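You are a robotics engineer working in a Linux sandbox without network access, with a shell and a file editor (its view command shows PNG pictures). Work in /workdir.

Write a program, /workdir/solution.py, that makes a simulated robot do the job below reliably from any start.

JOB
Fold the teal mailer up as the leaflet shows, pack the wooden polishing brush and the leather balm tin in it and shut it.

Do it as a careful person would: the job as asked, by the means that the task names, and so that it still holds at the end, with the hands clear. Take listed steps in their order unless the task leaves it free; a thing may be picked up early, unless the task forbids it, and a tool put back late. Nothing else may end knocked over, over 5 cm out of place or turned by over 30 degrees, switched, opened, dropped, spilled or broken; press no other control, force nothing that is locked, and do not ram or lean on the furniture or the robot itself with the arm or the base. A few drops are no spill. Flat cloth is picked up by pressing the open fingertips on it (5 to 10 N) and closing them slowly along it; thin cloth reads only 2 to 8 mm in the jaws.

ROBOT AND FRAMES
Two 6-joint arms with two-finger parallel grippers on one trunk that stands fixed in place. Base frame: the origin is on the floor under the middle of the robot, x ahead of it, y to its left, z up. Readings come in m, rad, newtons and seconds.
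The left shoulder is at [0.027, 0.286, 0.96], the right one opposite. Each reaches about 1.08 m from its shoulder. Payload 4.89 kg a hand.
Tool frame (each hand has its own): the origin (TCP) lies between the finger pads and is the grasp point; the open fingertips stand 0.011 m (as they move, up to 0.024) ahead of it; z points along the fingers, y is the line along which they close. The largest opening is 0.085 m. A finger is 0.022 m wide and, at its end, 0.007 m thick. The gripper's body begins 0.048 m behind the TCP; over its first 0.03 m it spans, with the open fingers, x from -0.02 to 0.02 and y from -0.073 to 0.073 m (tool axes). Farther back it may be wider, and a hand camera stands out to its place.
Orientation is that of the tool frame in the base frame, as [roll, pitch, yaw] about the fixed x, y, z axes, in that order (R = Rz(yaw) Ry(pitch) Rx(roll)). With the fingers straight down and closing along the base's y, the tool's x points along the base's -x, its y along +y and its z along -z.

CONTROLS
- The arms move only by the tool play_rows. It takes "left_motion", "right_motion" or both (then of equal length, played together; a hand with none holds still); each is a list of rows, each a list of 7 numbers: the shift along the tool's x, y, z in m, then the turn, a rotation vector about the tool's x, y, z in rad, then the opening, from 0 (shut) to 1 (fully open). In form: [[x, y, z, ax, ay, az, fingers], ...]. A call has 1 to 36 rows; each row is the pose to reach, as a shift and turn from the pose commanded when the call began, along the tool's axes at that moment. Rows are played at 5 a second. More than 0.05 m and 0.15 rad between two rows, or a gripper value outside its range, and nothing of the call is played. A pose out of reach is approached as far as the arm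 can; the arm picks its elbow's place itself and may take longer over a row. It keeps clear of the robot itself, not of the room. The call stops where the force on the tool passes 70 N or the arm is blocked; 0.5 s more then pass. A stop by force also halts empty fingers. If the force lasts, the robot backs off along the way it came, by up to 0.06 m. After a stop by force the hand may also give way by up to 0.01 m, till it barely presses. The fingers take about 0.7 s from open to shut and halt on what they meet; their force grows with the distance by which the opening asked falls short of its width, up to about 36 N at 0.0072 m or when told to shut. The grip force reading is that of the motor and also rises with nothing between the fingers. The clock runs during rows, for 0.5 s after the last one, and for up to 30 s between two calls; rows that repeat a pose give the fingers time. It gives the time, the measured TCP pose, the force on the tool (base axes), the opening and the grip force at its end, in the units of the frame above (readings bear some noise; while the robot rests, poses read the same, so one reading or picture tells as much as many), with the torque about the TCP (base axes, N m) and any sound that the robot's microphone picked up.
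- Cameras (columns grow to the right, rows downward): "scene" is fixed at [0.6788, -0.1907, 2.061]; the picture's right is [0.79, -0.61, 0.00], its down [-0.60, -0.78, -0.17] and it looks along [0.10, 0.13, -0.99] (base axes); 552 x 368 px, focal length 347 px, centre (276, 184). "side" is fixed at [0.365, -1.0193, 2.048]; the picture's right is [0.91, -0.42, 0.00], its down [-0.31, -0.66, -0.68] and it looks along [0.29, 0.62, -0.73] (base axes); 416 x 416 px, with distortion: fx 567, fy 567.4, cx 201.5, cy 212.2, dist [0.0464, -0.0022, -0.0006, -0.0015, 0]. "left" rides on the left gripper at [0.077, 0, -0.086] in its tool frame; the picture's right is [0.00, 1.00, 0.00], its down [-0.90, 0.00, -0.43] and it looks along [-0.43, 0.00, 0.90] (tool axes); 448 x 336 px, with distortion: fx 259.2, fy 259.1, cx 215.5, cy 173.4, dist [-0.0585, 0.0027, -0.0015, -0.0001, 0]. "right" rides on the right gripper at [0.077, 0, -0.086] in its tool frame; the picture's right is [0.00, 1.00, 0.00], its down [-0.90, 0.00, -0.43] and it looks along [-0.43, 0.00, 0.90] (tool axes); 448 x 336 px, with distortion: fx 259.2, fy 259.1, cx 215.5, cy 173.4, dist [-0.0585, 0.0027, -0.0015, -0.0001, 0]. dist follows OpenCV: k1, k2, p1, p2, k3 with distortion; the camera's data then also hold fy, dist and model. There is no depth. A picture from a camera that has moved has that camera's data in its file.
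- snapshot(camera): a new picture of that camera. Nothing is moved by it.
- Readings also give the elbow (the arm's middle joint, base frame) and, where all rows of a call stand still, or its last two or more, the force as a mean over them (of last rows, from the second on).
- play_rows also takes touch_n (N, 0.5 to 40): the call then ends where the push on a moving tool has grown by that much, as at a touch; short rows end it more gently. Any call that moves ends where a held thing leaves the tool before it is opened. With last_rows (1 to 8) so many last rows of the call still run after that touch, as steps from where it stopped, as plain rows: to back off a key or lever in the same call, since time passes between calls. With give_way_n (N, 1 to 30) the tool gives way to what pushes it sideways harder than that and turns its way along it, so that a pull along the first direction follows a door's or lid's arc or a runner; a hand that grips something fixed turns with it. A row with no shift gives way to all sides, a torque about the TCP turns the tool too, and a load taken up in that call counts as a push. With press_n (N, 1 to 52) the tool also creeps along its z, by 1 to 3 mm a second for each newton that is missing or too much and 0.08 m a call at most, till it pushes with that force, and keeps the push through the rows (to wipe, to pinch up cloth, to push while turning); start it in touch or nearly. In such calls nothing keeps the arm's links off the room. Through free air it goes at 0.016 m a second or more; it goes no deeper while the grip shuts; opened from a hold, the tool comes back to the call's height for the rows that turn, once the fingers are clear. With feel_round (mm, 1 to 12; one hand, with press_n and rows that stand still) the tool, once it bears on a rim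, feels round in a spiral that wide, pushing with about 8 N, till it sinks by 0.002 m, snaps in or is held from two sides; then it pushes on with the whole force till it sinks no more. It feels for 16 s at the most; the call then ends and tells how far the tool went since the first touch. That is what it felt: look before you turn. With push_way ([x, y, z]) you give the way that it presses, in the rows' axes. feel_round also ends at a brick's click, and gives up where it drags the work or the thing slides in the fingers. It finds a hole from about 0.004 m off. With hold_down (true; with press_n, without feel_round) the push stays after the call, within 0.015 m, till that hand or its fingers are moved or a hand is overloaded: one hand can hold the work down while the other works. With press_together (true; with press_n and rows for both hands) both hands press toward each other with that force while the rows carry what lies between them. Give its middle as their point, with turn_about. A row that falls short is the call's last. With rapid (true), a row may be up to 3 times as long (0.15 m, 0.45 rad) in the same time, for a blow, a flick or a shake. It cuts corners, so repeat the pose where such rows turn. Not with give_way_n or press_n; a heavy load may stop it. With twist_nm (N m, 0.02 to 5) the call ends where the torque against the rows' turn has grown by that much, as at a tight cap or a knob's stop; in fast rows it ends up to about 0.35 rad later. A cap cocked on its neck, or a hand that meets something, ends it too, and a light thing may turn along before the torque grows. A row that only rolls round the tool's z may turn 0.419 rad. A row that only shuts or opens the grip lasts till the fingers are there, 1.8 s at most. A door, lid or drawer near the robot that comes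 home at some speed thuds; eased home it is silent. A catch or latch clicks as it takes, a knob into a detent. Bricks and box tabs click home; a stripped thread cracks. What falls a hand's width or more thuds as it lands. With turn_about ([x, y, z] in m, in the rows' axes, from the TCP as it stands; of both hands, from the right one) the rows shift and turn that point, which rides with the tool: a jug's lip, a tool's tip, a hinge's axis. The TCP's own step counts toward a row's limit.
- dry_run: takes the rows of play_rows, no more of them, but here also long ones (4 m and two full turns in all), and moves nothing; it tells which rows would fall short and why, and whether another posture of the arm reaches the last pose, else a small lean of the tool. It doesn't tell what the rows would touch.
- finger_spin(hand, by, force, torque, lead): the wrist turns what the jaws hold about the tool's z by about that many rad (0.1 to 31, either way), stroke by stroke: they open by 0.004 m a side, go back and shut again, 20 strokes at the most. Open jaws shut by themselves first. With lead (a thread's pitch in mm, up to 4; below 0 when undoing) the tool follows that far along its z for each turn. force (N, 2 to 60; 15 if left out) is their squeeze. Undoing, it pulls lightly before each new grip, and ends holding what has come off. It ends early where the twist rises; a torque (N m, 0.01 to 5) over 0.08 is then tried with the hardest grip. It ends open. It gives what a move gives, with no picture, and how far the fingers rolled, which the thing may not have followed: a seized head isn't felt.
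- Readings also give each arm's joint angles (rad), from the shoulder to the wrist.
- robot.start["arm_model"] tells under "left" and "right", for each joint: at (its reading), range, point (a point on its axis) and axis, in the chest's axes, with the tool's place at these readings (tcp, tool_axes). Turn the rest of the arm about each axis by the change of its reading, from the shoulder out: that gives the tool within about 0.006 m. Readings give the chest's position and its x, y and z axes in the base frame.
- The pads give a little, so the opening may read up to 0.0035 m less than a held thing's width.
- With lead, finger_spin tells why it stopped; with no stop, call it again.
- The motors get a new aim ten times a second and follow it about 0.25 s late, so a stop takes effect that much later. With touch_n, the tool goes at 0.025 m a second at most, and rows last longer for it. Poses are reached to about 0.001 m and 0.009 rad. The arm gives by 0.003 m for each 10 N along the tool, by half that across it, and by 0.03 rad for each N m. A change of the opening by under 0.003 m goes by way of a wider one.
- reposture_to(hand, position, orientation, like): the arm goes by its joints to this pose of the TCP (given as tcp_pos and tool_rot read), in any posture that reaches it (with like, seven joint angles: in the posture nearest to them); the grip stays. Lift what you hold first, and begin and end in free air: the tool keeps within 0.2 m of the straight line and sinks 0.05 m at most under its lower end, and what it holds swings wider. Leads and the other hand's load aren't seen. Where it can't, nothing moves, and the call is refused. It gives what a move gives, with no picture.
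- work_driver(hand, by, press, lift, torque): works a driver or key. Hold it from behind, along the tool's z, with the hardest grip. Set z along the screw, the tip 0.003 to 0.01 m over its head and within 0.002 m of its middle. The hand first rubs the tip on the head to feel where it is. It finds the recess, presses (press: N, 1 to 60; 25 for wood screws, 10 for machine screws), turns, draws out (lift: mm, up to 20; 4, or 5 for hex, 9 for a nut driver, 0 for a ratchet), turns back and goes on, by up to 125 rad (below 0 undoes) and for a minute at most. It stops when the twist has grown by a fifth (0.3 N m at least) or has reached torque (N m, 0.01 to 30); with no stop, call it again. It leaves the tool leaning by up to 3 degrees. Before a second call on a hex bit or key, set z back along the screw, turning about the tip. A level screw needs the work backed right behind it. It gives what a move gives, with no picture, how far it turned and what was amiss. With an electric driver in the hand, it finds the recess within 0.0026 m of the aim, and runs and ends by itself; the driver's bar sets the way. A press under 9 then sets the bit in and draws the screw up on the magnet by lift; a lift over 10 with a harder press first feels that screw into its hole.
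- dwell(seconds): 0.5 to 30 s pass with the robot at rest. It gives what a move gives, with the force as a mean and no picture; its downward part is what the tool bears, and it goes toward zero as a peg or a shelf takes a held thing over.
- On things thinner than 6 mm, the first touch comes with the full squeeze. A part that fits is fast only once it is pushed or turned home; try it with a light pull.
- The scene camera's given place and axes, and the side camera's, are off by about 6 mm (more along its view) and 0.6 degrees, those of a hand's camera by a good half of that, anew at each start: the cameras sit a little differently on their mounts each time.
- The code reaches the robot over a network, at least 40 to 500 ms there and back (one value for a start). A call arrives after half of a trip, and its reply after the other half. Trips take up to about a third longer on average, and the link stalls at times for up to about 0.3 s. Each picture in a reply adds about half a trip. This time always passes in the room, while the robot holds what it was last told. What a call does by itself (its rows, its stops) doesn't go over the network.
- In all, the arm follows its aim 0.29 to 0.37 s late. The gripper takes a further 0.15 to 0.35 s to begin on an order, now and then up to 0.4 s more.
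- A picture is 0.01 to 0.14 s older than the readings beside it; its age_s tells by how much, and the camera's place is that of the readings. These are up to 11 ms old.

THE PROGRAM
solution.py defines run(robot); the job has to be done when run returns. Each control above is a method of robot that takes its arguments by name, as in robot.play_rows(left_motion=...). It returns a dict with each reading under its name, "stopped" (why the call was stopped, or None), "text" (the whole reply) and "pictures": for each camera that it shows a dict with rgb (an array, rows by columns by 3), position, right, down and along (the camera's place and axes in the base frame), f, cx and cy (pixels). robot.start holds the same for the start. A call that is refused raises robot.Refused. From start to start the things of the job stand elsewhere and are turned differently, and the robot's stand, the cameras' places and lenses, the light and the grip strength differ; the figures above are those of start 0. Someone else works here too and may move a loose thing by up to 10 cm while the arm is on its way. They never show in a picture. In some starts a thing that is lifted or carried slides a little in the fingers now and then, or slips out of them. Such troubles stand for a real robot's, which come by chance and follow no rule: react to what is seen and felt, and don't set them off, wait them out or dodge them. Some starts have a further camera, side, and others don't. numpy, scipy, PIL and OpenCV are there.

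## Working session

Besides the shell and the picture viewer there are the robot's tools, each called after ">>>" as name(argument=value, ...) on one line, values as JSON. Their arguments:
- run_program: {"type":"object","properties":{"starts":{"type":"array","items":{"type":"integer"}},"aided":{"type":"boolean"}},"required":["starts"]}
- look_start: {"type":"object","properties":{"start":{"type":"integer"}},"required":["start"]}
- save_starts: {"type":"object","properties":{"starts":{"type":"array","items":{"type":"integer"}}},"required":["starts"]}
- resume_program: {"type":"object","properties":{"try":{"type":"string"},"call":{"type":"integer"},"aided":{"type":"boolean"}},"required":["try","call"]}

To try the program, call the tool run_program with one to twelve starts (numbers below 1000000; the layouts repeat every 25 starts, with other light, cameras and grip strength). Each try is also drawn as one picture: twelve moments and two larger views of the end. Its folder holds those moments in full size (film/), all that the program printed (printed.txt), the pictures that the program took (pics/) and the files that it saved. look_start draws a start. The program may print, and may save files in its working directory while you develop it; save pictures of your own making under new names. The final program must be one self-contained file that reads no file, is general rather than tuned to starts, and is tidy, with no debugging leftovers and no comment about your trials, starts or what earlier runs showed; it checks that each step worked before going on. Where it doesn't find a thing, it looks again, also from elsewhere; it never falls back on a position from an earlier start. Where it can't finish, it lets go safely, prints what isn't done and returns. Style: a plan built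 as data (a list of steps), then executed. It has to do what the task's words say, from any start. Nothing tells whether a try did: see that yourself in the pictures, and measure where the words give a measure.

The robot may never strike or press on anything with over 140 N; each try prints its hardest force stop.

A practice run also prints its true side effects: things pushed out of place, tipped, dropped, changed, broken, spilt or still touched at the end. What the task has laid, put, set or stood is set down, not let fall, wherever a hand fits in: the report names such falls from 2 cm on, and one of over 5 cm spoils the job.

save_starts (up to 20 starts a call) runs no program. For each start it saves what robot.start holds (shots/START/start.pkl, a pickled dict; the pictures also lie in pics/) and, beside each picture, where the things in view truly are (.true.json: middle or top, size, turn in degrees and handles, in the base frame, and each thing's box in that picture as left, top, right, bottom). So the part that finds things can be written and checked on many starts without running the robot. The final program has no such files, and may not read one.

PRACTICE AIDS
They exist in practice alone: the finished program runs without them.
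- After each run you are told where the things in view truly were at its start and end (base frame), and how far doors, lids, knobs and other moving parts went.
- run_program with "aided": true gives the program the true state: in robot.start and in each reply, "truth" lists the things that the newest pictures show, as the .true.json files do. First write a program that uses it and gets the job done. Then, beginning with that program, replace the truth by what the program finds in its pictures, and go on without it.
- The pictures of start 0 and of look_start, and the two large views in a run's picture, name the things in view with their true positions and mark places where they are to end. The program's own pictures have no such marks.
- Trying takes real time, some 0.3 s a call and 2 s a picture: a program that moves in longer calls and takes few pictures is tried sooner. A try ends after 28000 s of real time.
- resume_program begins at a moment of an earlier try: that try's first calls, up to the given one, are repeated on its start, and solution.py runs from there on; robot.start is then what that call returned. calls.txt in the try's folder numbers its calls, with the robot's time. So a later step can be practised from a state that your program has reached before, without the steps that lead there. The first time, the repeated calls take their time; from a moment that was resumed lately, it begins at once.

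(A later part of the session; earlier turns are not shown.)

>>> run_program(starts=[0,7,8,9,12,17,19,21], aided=true)

```text
start 0: the program ran to its end; ended at 761 s after 318 calls; force stops 0; side effects: none; picture: runs/035_start0/film.png
truly, at the start (base frame, m): teal mailer middle [0.723, -0.018, 0.821], turned -75.0 degrees; wooden polishing brush middle [0.771, -0.364, 0.834], turned -119.0 degrees; teal mailer inside top [0.726, -0.017, 0.823], turned -75.0 degrees; leather balm tin middle [0.752, 0.274, 0.832], turned -93.0 degrees; teal mailer left front ear middle [0.599, 0.083, 0.821], turned to -0.0 degrees (shut 90.0, open 0.0); teal mailer left inner wall middle [0.671, 0.179, 0.821], turned to 0.0 degrees (shut 90.0, open 0.0); teal mailer left wall top middle [0.68, 0.146, 0.821], turned to 0.0 degrees (shut 90.0, open 0.0); teal mailer left outer wall middle [0.688, 0.113, 0.821], turned to 0.0 degrees (shut 90.0, open 0.0); teal mailer front wall middle [0.63, -0.042, 0.821], turned to 0.0 degrees (shut 90.0, open 0.0); teal mailer left back ear middle [0.781, 0.13, 0.821], turned to 0.0 degrees (shut 90.0, open 0.0); teal mailer back wall middle [0.815, 0.006, 0.821], turned to -0.0 degrees (shut 90.0, open 0.0); yellow polishing cloth middle [0.741, -0.625, 0.842]; teal mailer left lid wing middle [0.878, 0.142, 0.821], turned to 0.0 degrees (shut 90.0, open 0.0)
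truly, at the end (base frame, m): teal mailer middle [0.697, -0.126, 0.821], turned -76.0 degrees; wooden polishing brush middle [0.718, -0.175, 0.839], turned -46.0 degrees; teal mailer inside top [0.701, -0.125, 0.823], turned -76.0 degrees; leather balm tin middle [0.73, -0.157, 0.867], turned -158.0 degrees; teal mailer left lid wing middle [0.727, -0.029, 0.95], turned to 101.2 degrees (shut 90.0, open 0.0); teal mailer tuck flap middle [0.758, -0.111, 1.03], turned to 44.0 degrees (shut 90.0, open 0.0); teal mailer left wall top middle [0.673, -0.028, 0.885], turned to 90.0 degrees (shut 90.0, open 0.0); teal mailer right lid wing middle [0.768, -0.199, 0.95], turned to 101.4 degrees (shut 90.0, open 0.0); teal mailer right wall top middle [0.72, -0.223, 0.884], turned to 92.6 degrees (shut 90.0, open 0.0); teal mailer left front ear middle [0.637, -0.037, 0.853], turned to 89.5 degrees (shut 90.0, open 0.0); teal mailer lid middle [0.77, -0.108, 0.946], turned to -0.3 degrees (shut 90.0, open 0.0); teal mailer left outer wall middle [0.673, -0.025, 0.853], turned to 89.5 degrees (shut 90.0, open 0.0); teal mailer left inner wall middle [0.674, -0.032, 0.853], turned to 89.4 degrees (shut 90.0, open 0.0); teal mailer right front ear middle [0.684, -0.232, 0.853], turned to 89.5 degrees (shut 90.0, open 0.0); teal mailer front wall middle [0.633, -0.141, 0.853], turned to 86.7 degrees (shut 90.0, open 0.0); teal mailer left back ear middle [0.71, -0.02, 0.854], turned to 89.5 degrees (shut 90.0, open 0.0)
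truly, parts that move: teal mailer left front ear turns from 90 (shut) to 0 (open) degrees: -0 at the start, -7.8 to 152.4 on the way, 89.5 at the end; teal mailer left inner wall turns from 90 (shut) to 0 (open) degrees: 0 at the start, -0.1 to 109.7 on the way, 89.4 at the end; teal mailer left wall top turns from 90 (shut) to 0 (open) degrees: 0 at the start, -0.1 to 94.2 on the way, 90 at the end; teal mailer left outer wall turns from 90 (shut) to 0 (open) degrees: 0 at the start, 0 to 94.8 on the way, 89.5 at the end; teal mailer front wall turns from 90 (shut) to 0 (open) degrees: 0 at the start, -4.4 to 138.6 on the way, 86.7 at the end; teal mailer left back ear turns from 90 (shut) to 0 (open) degrees: 0 at the start, -7.2 to 151.9 on the way, 89.5 at the end; teal mailer back wall turns from 90 (shut) to 0 (open) degrees: -0 at the start, -1 to 138.3 on the way, 85.1 at the end; teal mailer left lid wing turns from 90 (shut) to 0 (open) degrees: 0 at the start, 0 to 172 on the way, 101.2 at the end
Trying to pack the polishing brush: injected; the wooden polishing brush does not lie well in the mailer.
Trying to pack the polishing brush: the wooden polishing brush does not lie well in the mailer.
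Trying to pack the polishing brush: the wooden polishing brush does not lie well in the mailer.
Trying to pack the polishing brush: the wooden polishing brush does not lie well in the mailer.
Trying to pack the balm tin: injected; the leather balm tin does not lie well in the mailer.
Trying to pack the balm tin: the leather balm tin does not lie well in the mailer.
Trying to pack the balm tin: the leather balm tin does not lie well in the mailer.
Trying to pack the balm tin: the leather balm tin does not lie well in the mailer.
Trying to pack the balm tin: the leather balm tin does not lie well in the mailer.
Not done: pack the balm tin, shut the lid.

start 7: the program ran to its end; ended at 531 s after 283 calls; force stops 0; side effects: leather balm tin was let fall 4 cm into its place; picture: runs/035_start7/film.png
truly, at the start (base frame, m): teal mailer middle [0.747, -0.087, 0.821], turned -89.0 degrees; wooden polishing brush middle [0.773, -0.383, 0.834], turned -62.0 degrees; teal mailer inside top [0.751, -0.087, 0.823], turned -89.0 degrees; leather balm tin middle [0.792, 0.314, 0.832], turned -100.0 degrees; teal mailer left front ear middle [0.65, 0.04, 0.821], turned to -0.0 degrees (shut 90.0, open 0.0); teal mailer right front ear middle [0.656, -0.217, 0.821], turned to -0.0 degrees (shut 90.0, open 0.0); teal mailer left inner wall middle [0.743, 0.117, 0.821], turned to 0.0 degrees (shut 90.0, open 0.0); teal mailer left wall top middle [0.744, 0.083, 0.821], turned to 0.0 degrees (shut 90.0, open 0.0); teal mailer right inner wall middle [0.751, -0.291, 0.821], turned to 0.0 degrees (shut 90.0, open 0.0); teal mailer left outer wall middle [0.745, 0.048, 0.821], turned to 0.0 degrees (shut 90.0, open 0.0); teal mailer right wall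 top middle [0.751, -0.257, 0.821], turned to 0.0 degrees (shut 90.0, open 0.0); teal mailer right outer wall middle [0.75, -0.222, 0.821], turned to 0.0 degrees (shut 90.0, open 0.0); teal mailer front wall middle [0.652, -0.089, 0.821], turned to 0.0 degrees (shut 90.0, open 0.0)
truly, at the end (base frame, m): teal mailer middle [0.669, 0.028, 0.821], turned -97.0 degrees; wooden polishing brush middle [0.672, 0.047, 0.839], turned -50.0 degrees; teal mailer inside top [0.673, 0.027, 0.823], turned -97.0 degrees; leather balm tin middle [0.639, 0.073, 0.848], turned 147.0 degrees; teal mailer right lid wing middle [0.71, -0.065, 0.95], turned to 100.8 degrees (shut 90.0, open 0.0); teal mailer tuck flap middle [0.732, 0.02, 1.031], turned to 43.3 degrees (shut 90.0, open 0.0); teal mailer left lid wing middle [0.731, 0.108, 0.95], turned to 101.3 degrees (shut 90.0, open 0.0); teal mailer right wall top middle [0.657, -0.072, 0.884], turned to 92.6 degrees (shut 90.0, open 0.0); teal mailer left wall top middle [0.681, 0.127, 0.884], turned to 91.3 degrees (shut 90.0, open 0.0); teal mailer right front ear middle [0.62, -0.067, 0.853], turned to 89.5 degrees (shut 90.0, open 0.0); teal mailer left front ear middle [0.644, 0.132, 0.853], turned to 89.5 degrees (shut 90.0, open 0.0); teal mailer lid middle [0.743, 0.019, 0.946], turned to -0.8 degrees (shut 90.0, open 0.0); teal mailer right outer wall middle [0.656, -0.075, 0.853], turned to 89.5 degrees (shut 90.0, open 0.0); teal mailer right inner wall middle [0.657, -0.068, 0.853], turned to 86.8 degrees (shut 90.0, open 0.0); teal mailer front wall middle [0.604, 0.036, 0.853], turned to 87.0 degrees (shut 90.0, open 0.0); teal mailer left outer wall middle [0.681, 0.131, 0.853], turned to 89.5 degrees (shut 90.0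, open 0.0)
truly, parts that move: teal mailer left front ear turns from 90 (shut) to 0 (open) degrees: -0 at the start, -1.9 to 156 on the way, 89.5 at the end; teal mailer right front ear turns from 90 (shut) to 0 (open) degrees: -0 at the start, -1.9 to 153.4 on the way, 89.5 at the end; teal mailer left inner wall turns from 90 (shut) to 0 (open) degrees: 0 at the start, 0 to 108.2 on the way, 88 at the end; teal mailer left wall top turns from 90 (shut) to 0 (open) degrees: 0 at the start, 0 to 98.3 on the way, 91.3 at the end; teal mailer right inner wall turns from 90 (shut) to 0 (open) degrees: 0 at the start, -0.1 to 109.3 on the way, 86.8 at the end; teal mailer left outer wall turns from 90 (shut) to 0 (open) degrees: 0 at the start, 0 to 96.1 on the way, 89.5 at the end; teal mailer right wall top turns from 90 (shut) to 0 (open) degrees: 0 at the start, -0.1 to 98.3 on the way, 92.6 at the end; teal mailer right outer wall turns from 90 (shut) to 0 (open) degrees: 0 at the start, 0 to 90.4 on the way, 89.5 at the end
Trying to pack the polishing brush: injected; the wooden polishing brush does not lie well in the mailer.
Trying to pack the balm tin: injected; the leather balm tin does not lie well in the mailer.
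Trying to pack the balm tin: the leather balm tin does not lie well in the mailer.
Trying to pack the balm tin: the leather balm tin does not lie well in the mailer.
Trying to pack the balm tin: the leather balm tin is nowhere to be seen; the leather balm tin does not lie well in the mailer.
Trying to pack the balm tin: the leather balm tin is nowhere to be seen; the leather balm tin does not lie well in the mailer.
Not done: pack the balm tin, shut the lid.

start 8: the program ran to its end; ended at 550 s after 293 calls; force stops 0; side effects: care brush was dropped, not set down; wooden polishing brush was let fall 7 cm into its place; picture: runs/035_start8/film.png
truly, at the start (base frame, m): teal mailer middle [0.751, 0.015, 0.821], turned -126.0 degrees; wooden polishing brush middle [0.845, -0.383, 0.834], turned -69.0 degrees; teal mailer inside top [0.754, 0.013, 0.823], turned -126.0 degrees; leather balm tin middle [0.767, 0.271, 0.832], turned -85.0 degrees; teal mailer right inner wall middle [0.63, -0.15, 0.821], turned to 0.0 degrees (shut 90.0, open 0.0); teal mailer right wall top middle [0.651, -0.122, 0.821], turned to 0.0 degrees (shut 90.0, open 0.0); teal mailer front wall middle [0.673, 0.071, 0.821], turned to 0.0 degrees (shut 90.0, open 0.0); teal mailer left front ear middle [0.75, 0.175, 0.821], turned to -0.0 degrees (shut 90.0, open 0.0); teal mailer right outer wall middle [0.671, -0.094, 0.821], turned to 0.0 degrees (shut 90.0, open 0.0); teal mailer right front ear middle [0.599, -0.033, 0.821], turned to -0.0 degrees (shut 90.0, open 0.0); teal mailer right back ear middle [0.751, -0.144, 0.821], turned to 0.0 degrees (shut 90.0, open 0.0); teal mailer left outer wall middle [0.83, 0.125, 0.821], turned to 0.0 degrees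 (shut 90.0, open 0.0)
truly, at the end (base frame, m): teal mailer middle [0.672, -0.037, 0.821], turned -89.0 degrees; wooden polishing brush middle [0.676, -0.017, 0.837], turned -39.0 degrees; teal mailer inside top [0.676, -0.037, 0.823], turned -89.0 degrees; leather balm tin middle [0.638, 0.023, 0.85], turned -124.0 degrees; teal mailer tuck flap middle [0.737, -0.036, 1.03], turned to 44.5 degrees (shut 90.0, open 0.0); teal mailer left lid wing middle [0.724, 0.053, 0.95], turned to 97.7 degrees (shut 90.0, open 0.0); teal mailer right lid wing middle [0.726, -0.124, 0.95], turned to 100.5 degrees (shut 90.0, open 0.0); teal mailer left wall top middle [0.671, 0.063, 0.884], turned to 93.2 degrees (shut 90.0, open 0.0); teal mailer right wall top middle [0.674, -0.137, 0.884], turned to 93.2 degrees (shut 90.0, open 0.0); teal mailer right front ear middle [0.639, -0.138, 0.852], turned to 89.6 degrees (shut 90.0, open 0.0); teal mailer left front ear middle [0.636, 0.063, 0.852], turned to 89.6 degrees (shut 90.0, open 0.0); teal mailer lid middle [0.748, -0.036, 0.946], turned to -0.9 degrees (shut 90.0, open 0.0); teal mailer right outer wall middle [0.674, -0.141, 0.853], turned to 89.6 degrees (shut 90.0, open 0.0); teal mailer left outer wall middle [0.671, 0.066, 0.853], turned to 89.6 degrees (shut 90.0, open 0.0); teal mailer right inner wall middle [0.674, -0.133, 0.853], turned to 86.1 degrees (shut 90.0, open 0.0); teal mailer left inner wall middle [0.671, 0.059, 0.853], turned to 86.2 degrees (shut 90.0, open 0.0)
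truly, parts that move: teal mailer right inner wall turns from 90 (shut) to 0 (open) degrees: 0 at the start, -0.1 to 110.2 on the way, 86.1 at the end; teal mailer right wall top turns from 90 (shut) to 0 (open) degrees: 0 at the start, -0.1 to 98.4 on the way, 93.2 at the end; teal mailer front wall turns from 90 (shut) to 0 (open) degrees: 0 at the start, -4.5 to 135.3 on the way, 90.4 at the end; teal mailer left front ear turns from 90 (shut) to 0 (open) degrees: -0 at the start, -1.9 to 152.6 on the way, 89.6 at the end; teal mailer right outer wall turns from 90 (shut) to 0 (open) degrees: 0 at the start, 0 to 90.4 on the way, 89.6 at the end; teal mailer right front ear turns from 90 (shut) to 0 (open) degrees: -0 at the start, -1.9 to 160.9 on the way, 89.6 at the end; teal mailer right back ear turns from 90 (shut) to 0 (open) degrees: 0 at the start, -0.6 to 157.8 on the way, 89.5 at the end; teal mailer left outer wall turns from 90 (shut) to 0 (open) degrees: 0 at the start, 0 to 94.6 on the way, 89.6 at the end
Trying to pack the polishing brush: injected; the wooden polishing brush does not lie well in the mailer.
Trying to pack the balm tin: injected; the leather balm tin does not lie well in the mailer.
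Trying to pack the balm tin: the leather balm tin is nowhere to be seen; the leather balm tin does not lie well in the mailer.
Trying to pack the balm tin: the leather balm tin is nowhere to be seen; the leather balm tin does not lie well in the mailer.
Trying to pack the balm tin: the leather balm tin is nowhere to be seen; the leather balm tin does not lie well in the mailer.
Trying to pack the balm tin: the leather balm tin is nowhere to be seen; the leather balm tin does not lie well in the mailer.
Not done: pack the balm tin, shut the lid.

start 9: the program ran to its end; ended at 593 s after 295 calls; force stops 0; side effects: wooden polishing brush was let fall 3 cm into its place; picture: runs/035_start9/film.png
truly, at the start (base frame, m): teal mailer middle [0.73, -0.089, 0.821], turned -89.0 degrees; wooden polishing brush middle [0.785, -0.373, 0.834], turned -78.0 degrees; teal mailer inside top [0.734, -0.089, 0.823], turned -89.0 degrees; leather balm tin middle [0.757, 0.315, 0.832], turned -65.0 degrees; teal mailer right front ear middle [0.638, -0.22, 0.821], turned to -0.0 degrees (shut 90.0, open 0.0); teal mailer front wall middle [0.635, -0.091, 0.821], turned to 0.0 degrees (shut 90.0, open 0.0); teal mailer left inner wall middle [0.726, 0.115, 0.821], turned to 0.0 degrees (shut 90.0, open 0.0); teal mailer left front ear middle [0.633, 0.037, 0.821], turned to -0.0 degrees (shut 90.0, open 0.0); teal mailer left wall top middle [0.726, 0.081, 0.821], turned to 0.0 degrees (shut 90.0, open 0.0); teal mailer right wall top middle [0.733, -0.259, 0.821], turned to 0.0 degrees (shut 90.0, open 0.0); teal mailer right outer wall middle [0.733, -0.224, 0.821], turned to 0.0 degrees (shut 90.0, open 0.0); teal mailer right inner wall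 middle [0.734, -0.293, 0.821], turned to 0.0 degrees (shut 90.0, open 0.0); teal mailer left outer wall middle [0.727, 0.046, 0.821], turned to 0.0 degrees (shut 90.0, open 0.0); teal mailer left back ear middle [0.821, 0.041, 0.821], turned to 0.0 degrees (shut 90.0, open 0.0); teal mailer right back ear middle [0.827, -0.216, 0.821], turned to 0.0 degrees (shut 90.0, open 0.0); teal mailer back wall middle [0.825, -0.087, 0.821], turned to -0.0 degrees (shut 90.0, open 0.0)
truly, at the end (base frame, m): teal mailer middle [0.636, -0.049, 0.821], turned -108.0 degrees; wooden polishing brush middle [0.623, -0.103, 0.839], turned -108.0 degrees; teal mailer inside top [0.64, -0.05, 0.823], turned -108.0 degrees; leather balm tin middle [0.64, -0.051, 0.835], turned 83.0 degrees; teal mailer right wall top middle [0.605, -0.144, 0.884], turned to 92.0 degrees (shut 90.0, open 0.0); teal mailer right lid wing middle [0.607, -0.125, 0.88], turned to 118.5 degrees (shut 90.0, open 0.0); teal mailer tuck flap middle [0.579, -0.03, 0.887], turned to 99.0 degrees (shut 90.0, open 0.0); teal mailer right front ear middle [0.57, -0.133, 0.853], turned to 89.5 degrees (shut 90.0, open 0.0); teal mailer left wall top middle [0.667, 0.046, 0.884], turned to 91.3 degrees (shut 90.0, open 0.0); teal mailer lid middle [0.638, -0.05, 0.9], turned to 74.8 degrees (shut 90.0, open 0.0); teal mailer right outer wall middle [0.604, -0.147, 0.853], turned to 89.6 degrees (shut 90.0, open 0.0); teal mailer left lid wing middle [0.659, 0.036, 0.877], turned to 101.0 degrees (shut 90.0, open 0.0); teal mailer right inner wall middle [0.606, -0.141, 0.853], turned to 87.4 degrees (shut 90.0, open 0.0); teal mailer left front ear middle [0.632, 0.058, 0.853], turned to 89.5 degrees (shut 90.0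, open 0.0); teal mailer right back ear middle [0.638, -0.155, 0.851], turned to 89.6 degrees (shut 90.0, open 0.0); teal mailer front wall middle [0.574, -0.029, 0.853], turned to 86.6 degrees (shut 90.0, open 0.0)
truly, parts that move: teal mailer right front ear turns from 90 (shut) to 0 (open) degrees: -0 at the start, -3 to 154 on the way, 89.5 at the end; teal mailer front wall turns from 90 (shut) to 0 (open) degrees: 0 at the start, -4.7 to 136 on the way, 86.6 at the end; teal mailer left inner wall turns from 90 (shut) to 0 (open) degrees: 0 at the start, 0 to 108.6 on the way, 88 at the end; teal mailer left front ear turns from 90 (shut) to 0 (open) degrees: -0 at the start, -3 to 155.7 on the way, 89.5 at the end; teal mailer left wall top turns from 90 (shut) to 0 (open) degrees: 0 at the start, 0 to 98.3 on the way, 91.3 at the end; teal mailer right wall top turns from 90 (shut) to 0 (open) degrees: 0 at the start, 0 to 98.4 on the way, 92 at the end; teal mailer right outer wall turns from 90 (shut) to 0 (open) degrees: 0 at the start, 0 to 90.4 on the way, 89.6 at the end; teal mailer right inner wall turns from 90 (shut) to 0 (open) degrees: 0 at the start, 0 to 109.4 on the way, 87.4 at the end
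Trying to pack the polishing brush: injected; the wooden polishing brush does not lie well in the mailer.
Trying to pack the polishing brush: the wooden polishing brush does not lie well in the mailer.
Trying to pack the balm tin: injected; the leather balm tin does not lie well in the mailer.
Trying to shut the lid: the lid stands at 36 degrees; the tuck flap stands at 64 degrees.
Trying to shut the lid: the lid stands 17 degrees ajar.
Trying to shut the lid: the lid stands 16 degrees ajar.
Trying to shut the lid: the lid stands at 72 degrees.
Trying to shut the lid: the lid stands at 75 degrees.
Not done: shut the lid.

start 12: the program ran to its end; ended at 488 s after 243 calls; force stops 0; side effects: care balm was dropped, not set down; leather balm tin was let fall 6 cm into its place; picture: runs/035_start12/film.png
truly, at the start (base frame, m): teal mailer middle [0.763, -0.035, 0.821], turned -58.0 degrees; wooden polishing brush middle [0.749, -0.339, 0.834], turned -98.0 degrees; teal mailer inside top [0.766, -0.033, 0.823], turned -58.0 degrees; leather balm tin middle [0.803, 0.273, 0.832], turned -79.0 degrees; teal mailer left inner wall middle [0.655, 0.139, 0.821], turned to 0.0 degrees (shut 90.0, open 0.0); teal mailer left wall top middle [0.673, 0.11, 0.821], turned to 0.0 degrees (shut 90.0, open 0.0); teal mailer left outer wall middle [0.692, 0.08, 0.821], turned to 0.0 degrees (shut 90.0, open 0.0); teal mailer left back ear middle [0.775, 0.124, 0.821], turned to 0.0 degrees (shut 90.0, open 0.0); teal mailer left front ear middle [0.615, 0.025, 0.821], turned to -0.0 degrees (shut 90.0, open 0.0); teal mailer front wall middle [0.682, -0.085, 0.821], turned to 0.0 degrees (shut 90.0, open 0.0); teal mailer left lid wing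 middle [0.864, 0.164, 0.821], turned to 0.0 degrees (shut 90.0, open 0.0); teal mailer right front ear middle [0.75, -0.194, 0.821], turned to -0.0 degrees (shut 90.0, open 0.0); teal mailer back wall middle [0.844, 0.015, 0.821], turned to -0.0 degrees (shut 90.0, open 0.0); teal mailer lid middle [0.924, 0.065, 0.821], turned to 0.0 degrees (shut 90.0, open 0.0); teal mailer right outer wall middle [0.834, -0.15, 0.821], turned to 0.0 degrees (shut 90.0, open 0.0); teal mailer right wall top middle [0.852, -0.179, 0.821], turned to 0.0 degrees (shut 90.0, open 0.0)
truly, at the end (base frame, m): teal mailer middle [0.669, -0.045, 0.821], turned -92.0 degrees; wooden polishing brush middle [0.673, -0.024, 0.837], turned 139.0 degrees; teal mailer inside top [0.673, -0.046, 0.823], turned -92.0 degrees; leather balm tin middle [0.708, -0.069, 0.85], turned -104.0 degrees; teal mailer right wall top middle [0.665, -0.146, 0.884], turned to 91.8 degrees (shut 90.0, open 0.0); teal mailer left wall top middle [0.673, 0.055, 0.884], turned to 91.6 degrees (shut 90.0, open 0.0); teal mailer right front ear middle [0.627, -0.144, 0.854], turned to 89.5 degrees (shut 90.0, open 0.0); teal mailer left front ear middle [0.635, 0.056, 0.854], turned to 89.5 degrees (shut 90.0, open 0.0); teal mailer right lid wing middle [0.671, -0.133, 0.859], turned to 101.0 degrees (shut 90.0, open 0.0); teal mailer right outer wall middle [0.665, -0.149, 0.853], turned to 89.5 degrees (shut 90.0, open 0.0); teal mailer right inner wall middle [0.665, -0.142, 0.853], turned to 87.6 degrees (shut 90.0, open 0.0); teal mailer left lid wing middle [0.678, 0.042, 0.859], turned to 101.0 degrees (shut 90.0, open 0.0); teal mailer left outer wall middle [0.673, 0.058, 0.853], turned to 89.5 degrees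 (shut 90.0, open 0.0); teal mailer left inner wall middle [0.673, 0.051, 0.853], turned to 87.7 degrees (shut 90.0, open 0.0); teal mailer lid middle [0.675, -0.046, 0.882], turned to 95.8 degrees (shut 90.0, open 0.0); teal mailer front wall middle [0.602, -0.043, 0.853], turned to 84.9 degrees (shut 90.0, open 0.0)
truly, parts that move: teal mailer left inner wall turns from 90 (shut) to 0 (open) degrees: 0 at the start, 0 to 107.7 on the way, 87.7 at the end; teal mailer left wall top turns from 90 (shut) to 0 (open) degrees: 0 at the start, 0 to 98.1 on the way, 91.6 at the end; teal mailer left outer wall turns from 90 (shut) to 0 (open) degrees: 0 at the start, 0 to 95.6 on the way, 89.5 at the end; teal mailer left back ear turns from 90 (shut) to 0 (open) degrees: 0 at the start, -10.9 to 151.5 on the way, 89.5 at the end; teal mailer left front ear turns from 90 (shut) to 0 (open) degrees: -0 at the start, -2.6 to 153.6 on the way, 89.5 at the end; teal mailer front wall turns from 90 (shut) to 0 (open) degrees: 0 at the start, -4.9 to 135.7 on the way, 84.9 at the end; teal mailer left lid wing turns from 90 (shut) to 0 (open) degrees: 0 at the start, 0 to 172 on the way, 101 at the end; teal mailer right front ear turns from 90 (shut) to 0 (open) degrees: -0 at the start, -2.6 to 155.4 on the way, 89.5 at the end
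Trying to pack the polishing brush: injected; the wooden polishing brush does not lie well in the mailer.
Trying to shut the lid: the lid stands at 38 degrees; the tuck flap stands at 64 degrees.
The mailer is folded, packed and shut.

start 17: the program ran to its end; ended at 503 s after 267 calls; force stops 0; side effects: care balm was dropped, not set down; leather balm tin was let fall 8 cm into its place; picture: runs/035_start17/film.png
truly, at the start (base frame, m): teal mailer middle [0.736, -0.068, 0.821], turned -108.0 degrees; wooden polishing brush middle [0.841, -0.388, 0.834], turned -76.0 degrees; teal mailer inside top [0.74, -0.069, 0.823], turned -108.0 degrees; leather balm tin middle [0.758, 0.287, 0.832], turned -113.0 degrees; teal mailer left front ear middle [0.685, 0.083, 0.821], turned to -0.0 degrees (shut 90.0, open 0.0); teal mailer right inner wall middle [0.674, -0.263, 0.821], turned to 0.0 degrees (shut 90.0, open 0.0); teal mailer right wall top middle [0.685, -0.23, 0.821], turned to 0.0 degrees (shut 90.0, open 0.0); teal mailer right front ear middle [0.607, -0.162, 0.821], turned to -0.0 degrees (shut 90.0, open 0.0); teal mailer right outer wall middle [0.695, -0.197, 0.821], turned to 0.0 degrees (shut 90.0, open 0.0); teal mailer left inner wall middle [0.798, 0.127, 0.821], turned to 0.0 degrees (shut 90.0, open 0.0); teal mailer left wall top middle [0.787, 0.094, 0.821], turned to 0.0 degrees (shut 90.0, open 0.0); teal mailer left outer wall middle [0.777, 0.061, 0.821], turned to 0.0 degrees (shut 90.0, open 0.0); teal mailer front wall middle [0.645, -0.039, 0.821], turned to 0.0 degrees (shut 90.0, open 0.0); teal mailer right back ear middle [0.787, -0.219, 0.821], turned to 0.0 degrees (shut 90.0, open 0.0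); teal mailer left back ear middle [0.865, 0.026, 0.821], turned to 0.0 degrees (shut 90.0, open 0.0); teal mailer right lid wing middle [0.883, -0.236, 0.821], turned to 0.0 degrees (shut 90.0, open 0.0)
truly, at the end (base frame, m): teal mailer middle [0.673, -0.045, 0.821], turned -90.0 degrees; wooden polishing brush middle [0.719, -0.073, 0.837], turned 0.0 degrees; teal mailer inside top [0.677, -0.045, 0.823], turned -90.0 degrees; leather balm tin middle [0.653, -0.008, 0.835], turned -155.0 degrees; teal mailer left wall top middle [0.672, 0.055, 0.884], turned to 91.0 degrees (shut 90.0, open 0.0); teal mailer right wall top middle [0.673, -0.146, 0.884], turned to 91.8 degrees (shut 90.0, open 0.0); teal mailer left front ear middle [0.635, 0.055, 0.854], turned to 89.5 degrees (shut 90.0, open 0.0); teal mailer right front ear middle [0.636, -0.146, 0.854], turned to 89.5 degrees (shut 90.0, open 0.0); teal mailer left lid wing middle [0.672, 0.042, 0.859], turned to 100.6 degrees (shut 90.0, open 0.0); teal mailer right lid wing middle [0.673, -0.133, 0.859], turned to 100.9 degrees (shut 90.0, open 0.0); teal mailer left outer wall middle [0.672, 0.058, 0.853], turned to 89.6 degrees (shut 90.0, open 0.0); teal mailer left inner wall middle [0.672, 0.051, 0.853], turned to 88.3 degrees (shut 90.0, open 0.0); teal mailer lid middle [0.673, -0.045, 0.882], turned to 90.9 degrees (shut 90.0, open 0.0); teal mailer right outer wall middle [0.673, -0.149, 0.853], turned to 89.6 degrees (shut 90.0, open 0.0); teal mailer right inner wall middle [0.673, -0.142, 0.853], turned to 87.5 degrees (shut 90.0, open 0.0); teal mailer front wall middle [0.606, -0.046, 0.853], turned to 85.3 degrees (shut 90.0, open 0.0)
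truly, parts that move: teal mailer left front ear turns from 90 (shut) to 0 (open) degrees: -0 at the start, -2.1 to 155.2 on the way, 89.5 at the end; teal mailer right inner wall turns from 90 (shut) to 0 (open) degrees: 0 at the start, -0.2 to 102.7 on the way, 87.5 at the end; teal mailer right wall top turns from 90 (shut) to 0 (open) degrees: 0 at the start, -0.1 to 97.2 on the way, 91.8 at the end; teal mailer right front ear turns from 90 (shut) to 0 (open) degrees: -0 at the start, -2.1 to 154.8 on the way, 89.5 at the end; teal mailer right outer wall turns from 90 (shut) to 0 (open) degrees: 0 at the start, 0 to 90.4 on the way, 89.6 at the end; teal mailer left inner wall turns from 90 (shut) to 0 (open) degrees: 0 at the start, 0 to 110 on the way, 88.3 at the end; teal mailer left wall top turns from 90 (shut) to 0 (open) degrees: 0 at the start, 0 to 94.5 on the way, 91 at the end; teal mailer left outer wall turns from 90 (shut) to 0 (open) degrees: 0 at the start, 0 to 95.5 on the way, 89.6 at the end
Trying to pack the polishing brush: injected; the wooden polishing brush does not lie well in the mailer.
Trying to pack the balm tin: injected; the leather balm tin does not lie well in the mailer.
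Trying to shut the lid: the lid stands 11 degrees ajar.
Trying to shut the lid: the lid stands 7 degrees ajar.
The mailer is folded, packed and shut.

start 19: the program ran to its end; ended at 514 s after 305 calls; force stops 0; side effects: care balm was dropped, not set down; leather balm tin was let fall 7 cm into its place; picture: runs/035_start19/film.png
truly, at the start (base frame, m): teal mailer middle [0.736, -0.041, 0.821], turned -124.0 degrees; wooden polishing brush middle [0.818, -0.357, 0.834], turned -95.0 degrees; teal mailer inside top [0.739, -0.043, 0.823], turned -124.0 degrees; leather balm tin middle [0.754, 0.262, 0.832], turned -65.0 degrees; teal mailer right inner wall middle [0.622, -0.21, 0.821], turned to 0.0 degrees (shut 90.0, open 0.0); teal mailer right wall top middle [0.641, -0.182, 0.821], turned to 0.0 degrees (shut 90.0, open 0.0); teal mailer right front ear middle [0.586, -0.095, 0.821], turned to -0.0 degrees (shut 90.0, open 0.0); teal mailer left front ear middle [0.729, 0.118, 0.821], turned to -0.0 degrees (shut 90.0, open 0.0); teal mailer right outer wall middle [0.661, -0.153, 0.821], turned to 0.0 degrees (shut 90.0, open 0.0); teal mailer front wall middle [0.657, 0.012, 0.821], turned to 0.0 degrees (shut 90.0, open 0.0); teal mailer right back ear middle [0.742, -0.2, 0.821], turned to 0.0 degrees (shut 90.0, open 0.0); teal mailer left outer wall middle [0.811, 0.071, 0.821], turned to 0.0 degrees (shut 90.0, open 0.0); teal mailer left wall top middle [0.831, 0.1, 0.821], turned to 0.0 degrees (shut 90.0, open 0.0); teal mailer left inner wall middle [0.85, 0.128, 0.821], turned to 0.0 degrees (shut 90.0, open 0.0)
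truly, at the end (base frame, m): teal mailer middle [0.667, 0.028, 0.821], turned -96.0 degrees; wooden polishing brush middle [0.673, 0.051, 0.837], turned 136.0 degrees; teal mailer inside top [0.671, 0.027, 0.823], turned -96.0 degrees; leather balm tin middle [0.666, 0.266, 0.832], turned 83.0 degrees; teal mailer tuck flap middle [0.725, 0.022, 1.03], turned to 43.5 degrees (shut 90.0, open 0.0); teal mailer right lid wing middle [0.707, -0.064, 0.95], turned to 100.8 degrees (shut 90.0, open 0.0); teal mailer left lid wing middle [0.724, 0.11, 0.95], turned to 100.8 degrees (shut 90.0, open 0.0); teal mailer right wall top middle [0.657, -0.072, 0.884], turned to 92.5 degrees (shut 90.0, open 0.0); teal mailer left wall top middle [0.677, 0.127, 0.884], turned to 90.8 degrees (shut 90.0, open 0.0); teal mailer right front ear middle [0.62, -0.068, 0.853], turned to 89.5 degrees (shut 90.0, open 0.0); teal mailer left front ear middle [0.64, 0.131, 0.853], turned to 89.5 degrees (shut 90.0, open 0.0); teal mailer lid middle [0.738, 0.02, 0.947], turned to -0.2 degrees (shut 90.0, open 0.0); teal mailer right outer wall middle [0.656, -0.075, 0.853], turned to 89.5 degrees (shut 90.0, open 0.0); teal mailer right inner wall middle [0.657, -0.068, 0.853], turned to 86.9 degrees (shut 90.0, open 0.0); teal mailer left outer wall middle [0.677, 0.131, 0.853], turned to 89.5 degrees (shut 90.0, open 0.0); teal mailer left inner wall middle [0.676, 0.124, 0.853], turned to 88.5 degrees (shut 90.0, open 0.0)
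truly, parts that move: teal mailer right inner wall turns from 90 (shut) to 0 (open) degrees: 0 at the start, 0 to 109.9 on the way, 86.9 at the end; teal mailer right wall top turns from 90 (shut) to 0 (open) degrees: 0 at the start, 0 to 98.4 on the way, 92.5 at the end; teal mailer right front ear turns from 90 (shut) to 0 (open) degrees: -0 at the start, -2.7 to 155.3 on the way, 89.5 at the end; teal mailer left front ear turns from 90 (shut) to 0 (open) degrees: -0 at the start, -2.7 to 155.3 on the way, 89.5 at the end; teal mailer right outer wall turns from 90 (shut) to 0 (open) degrees: 0 at the start, 0 to 90.4 on the way, 89.5 at the end; teal mailer front wall turns from 90 (shut) to 0 (open) degrees: 0 at the start, -4.6 to 135.8 on the way, 86.7 at the end; teal mailer right back ear turns from 90 (shut) to 0 (open) degrees: 0 at the start, -0.7 to 151.4 on the way, 89.5 at the end; teal mailer left outer wall turns from 90 (shut) to 0 (open) degrees: 0 at the start, 0 to 95.8 on the way, 89.5 at the end
Trying to pack the polishing brush: injected; the wooden polishing brush does not lie well in the mailer.
Trying to pack the balm tin: injected; the leather balm tin does not lie well in the mailer.
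Trying to pack the balm tin: the leather balm tin is not where it was; the leather balm tin does not lie well in the mailer.
Trying to pack the balm tin: the leather balm tin is not where it was; the leather balm tin does not lie well in the mailer.
Trying to pack the balm tin: the leather balm tin is not where it was; the leather balm tin does not lie well in the mailer.
Trying to pack the balm tin: the leather balm tin is not where it was; the leather balm tin does not lie well in the mailer.
Not done: pack the balm tin, shut the lid.

start 21: the program ran to its end; ended at 524 s after 289 calls; force stops 0; side effects: leather balm tin was let fall 5 cm into its place; picture: runs/035_start21/film.png
truly, at the start (base frame, m): teal mailer middle [0.736, -0.09, 0.821], turned -80.0 degrees; wooden polishing brush middle [0.766, -0.374, 0.834], turned -77.0 degrees; teal mailer inside top [0.74, -0.09, 0.823], turned -80.0 degrees; leather balm tin middle [0.784, 0.266, 0.832], turned -101.0 degrees; teal mailer left inner wall middle [0.7, 0.111, 0.821], turned to 0.0 degrees (shut 90.0, open 0.0); teal mailer left wall top middle [0.706, 0.077, 0.821], turned to 0.0 degrees (shut 90.0, open 0.0); teal mailer left front ear middle [0.621, 0.02, 0.821], turned to -0.0 degrees (shut 90.0, open 0.0); teal mailer left outer wall middle [0.713, 0.042, 0.821], turned to 0.0 degrees (shut 90.0, open 0.0); teal mailer left back ear middle [0.806, 0.053, 0.821], turned to 0.0 degrees (shut 90.0, open 0.0); teal mailer right front ear middle [0.666, -0.234, 0.821], turned to -0.0 degrees (shut 90.0, open 0.0); teal mailer front wall middle [0.643, -0.107, 0.821], turned to 0.0 degrees (shut 90.0, open 0.0); teal mailer right inner wall middle [0.772, -0.291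, 0.821], turned to 0.0 degrees (shut 90.0, open 0.0); teal mailer left lid wing middle [0.904, 0.057, 0.821], turned to 0.0 degrees (shut 90.0, open 0.0); teal mailer right wall top middle [0.766, -0.258, 0.821], turned to 0.0 degrees (shut 90.0, open 0.0); teal mailer right outer wall middle [0.76, -0.223, 0.821], turned to 0.0 degrees (shut 90.0, open 0.0); teal mailer back wall middle [0.83, -0.074, 0.821], turned to -0.0 degrees (shut 90.0, open 0.0)
truly, at the end (base frame, m): teal mailer middle [0.665, 0.029, 0.821], turned -95.0 degrees; wooden polishing brush middle [0.671, 0.054, 0.837], turned 137.0 degrees; teal mailer inside top [0.669, 0.029, 0.823], turned -95.0 degrees; leather balm tin middle [0.682, 0.008, 0.85], turned -139.0 degrees; teal mailer tuck flap middle [0.727, 0.024, 1.031], turned to 42.8 degrees (shut 90.0, open 0.0); teal mailer right lid wing middle [0.708, -0.062, 0.95], turned to 100.7 degrees (shut 90.0, open 0.0); teal mailer left lid wing middle [0.724, 0.112, 0.95], turned to 100.8 degrees (shut 90.0, open 0.0); teal mailer right wall top middle [0.656, -0.07, 0.884], turned to 92.7 degrees (shut 90.0, open 0.0); teal mailer left wall top middle [0.674, 0.129, 0.884], turned to 92.3 degrees (shut 90.0, open 0.0); teal mailer right front ear middle [0.62, -0.067, 0.853], turned to 89.5 degrees (shut 90.0, open 0.0); teal mailer left front ear middle [0.637, 0.132, 0.853], turned to 89.5 degrees (shut 90.0, open 0.0); teal mailer lid middle [0.739, 0.023, 0.947], turned to 0.1 degrees (shut 90.0, open 0.0); teal mailer right outer wall middle [0.656, -0.074, 0.853], turned to 89.5 degrees (shut 90.0, open 0.0); teal mailer right inner wall middle [0.657, -0.067, 0.853], turned to 86.7 degrees (shut 90.0, open 0.0); teal mailer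 left outer wall middle [0.674, 0.133, 0.853], turned to 89.5 degrees (shut 90.0, open 0.0); teal mailer left inner wall middle [0.673, 0.125, 0.853], turned to 87.1 degrees (shut 90.0, open 0.0)
truly, parts that move: teal mailer left inner wall turns from 90 (shut) to 0 (open) degrees: 0 at the start, 0 to 109.6 on the way, 87.1 at the end; teal mailer left wall top turns from 90 (shut) to 0 (open) degrees: 0 at the start, 0 to 98 on the way, 92.3 at the end; teal mailer left front ear turns from 90 (shut) to 0 (open) degrees: -0 at the start, -2.8 to 156.5 on the way, 89.5 at the end; teal mailer left outer wall turns from 90 (shut) to 0 (open) degrees: 0 at the start, 0 to 95.5 on the way, 89.5 at the end; teal mailer left back ear turns from 90 (shut) to 0 (open) degrees: 0 at the start, -8.3 to 150.4 on the way, 89.5 at the end; teal mailer right front ear turns from 90 (shut) to 0 (open) degrees: -0 at the start, -2.8 to 155.6 on the way, 89.5 at the end; teal mailer front wall turns from 90 (shut) to 0 (open) degrees: 0 at the start, -4.8 to 135.9 on the way, 87.2 at the end; teal mailer right inner wall turns from 90 (shut) to 0 (open) degrees: 0 at the start, 0 to 109.3 on the way, 86.7 at the end
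Trying to pack the polishing brush: injected; the wooden polishing brush does not lie well in the mailer.
Trying to pack the balm tin: injected; the leather balm tin does not lie well in the mailer.
Trying to pack the balm tin: the leather balm tin does not lie well in the mailer.
Trying to pack the balm tin: the leather balm tin is nowhere to be seen; the leather balm tin does not lie well in the mailer.
Trying to pack the balm tin: the leather balm tin is nowhere to be seen; the leather balm tin does not lie well in the mailer.
Trying to pack the balm tin: the leather balm tin is nowhere to be seen; the leather balm tin does not lie well in the mailer.
Not done: pack the balm tin, shut the lid.
```

```bash
cd /workdir; ls; wc -l src/*; cat mku.sh; cat devu.py
```

```text
__pycache__
dev.py
devu.py
e1.py
e2.py
e3.py
e4.py
e5.py
e6.py
e_drag.py
exp1.py
inj.py
kin.py
lib0.py
mk.sh
mku.sh
pics
rep.py
rr.py
runs
shots
solution.py
src
src_old1
src_old2
src_old3
start0
t0.py
t1.py
t10.py
t11.py
t12.py
t13.py
t14.py
t15.py
t16.py
t17.py
t17x.py
t18.py
t19.py
t2.py
t20.py
t21.py
t22.py
t23.py
t24.py
t25.py
t26.py
t27.py
t28.py
t29.py
t2b.py
t3.py
t30.py
t31.py
t32.py
t4.py
t5.py
t6.py
t7.py
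t8.py
t9.py
tools.py
tr.py
v
vt.py
  189 src/a_motion.py
  412 src/b_sight.py
  239 src/c_fold.py
  109 src/d_lid.py
  142 src/e_pack.py
  164 src/f_job.py
   79 src/g_plan.py
 1334 total
#!/bin/bash
# dev build with logs; optional extra file
cat src/[a-y]_*.py devu.py $1 > solution.py; python3 -m py_compile solution.py
import builtins, pickle
def dprint(*a):
    with open('log.txt','a') as f: builtins.print(*a,file=f)
SHN={n:(''.join(w[0] for w in n.split()) if n[:4] in('left','righ') else n[0].upper()) for n in MAILER.names[1:]}
def _truth(r): return {t['name']:t for t in r.get('truth',[])}
def _tr(s):
    T=_truth(s.hands.reply); m=T.get('teal mailer')
    if not m: return ''
    return f" TRUE {s.box.local(m['centre']).round().astype(int).tolist()},{m['yaw']+90-s.box.yaw:.0f} "+' '.join(f"{k}={T[t]['now']:.0f}" for n,k in SHN.items() for t in ['teal mailer '+n.replace('wing','lid wing')] if t in T and abs(T[t]['now'])>1.5)
def _log(s,tag):
    r=s.hands.reply
    dprint(f"{tag} t={r.get('t',0):.0f}",'L',s.hands.force('left').round().astype(int).tolist(),'R',s.hands.force('right').round().astype(int).tolist(),*[h[0]+str(d.round().astype(int).tolist()) for h in HANDS for d in [(s.hands.measured(h)[0]-s.hands.aim[h][0])*1000] if abs(d).max()>1.5],f"w {s.hands.width('left'):.0f} {s.hands.width('right'):.0f}",*[l[:110] for l in r['text'].split('\n') if 'heard' in l],_tr(s))
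def _look(s,st,res):
    s.n=getattr(s,'n',0)+1
    dprint(f"== look{s.n} t={s.hands.reply['t']:.0f} {st['x']:.0f},{st['y']:.0f},{st['yaw']:.1f} a={agreement(st,s.sights):.2f}",' '.join(f'{k}={st[n]:.0f}' for n,k in SHN.items() if abs(st[n])>3),_tr(s))
    pickle.dump(dict(before=s.state,state=st,result=res),open(f'state{s.n:02d}.pkl','wb'))
Job.log=_log; Job.log_look=_look
Job.log_item=lambda s,it,f,b: dprint('   ',it.name,b,(f.origin*1000).round(1),round(f.yaw,1))
```

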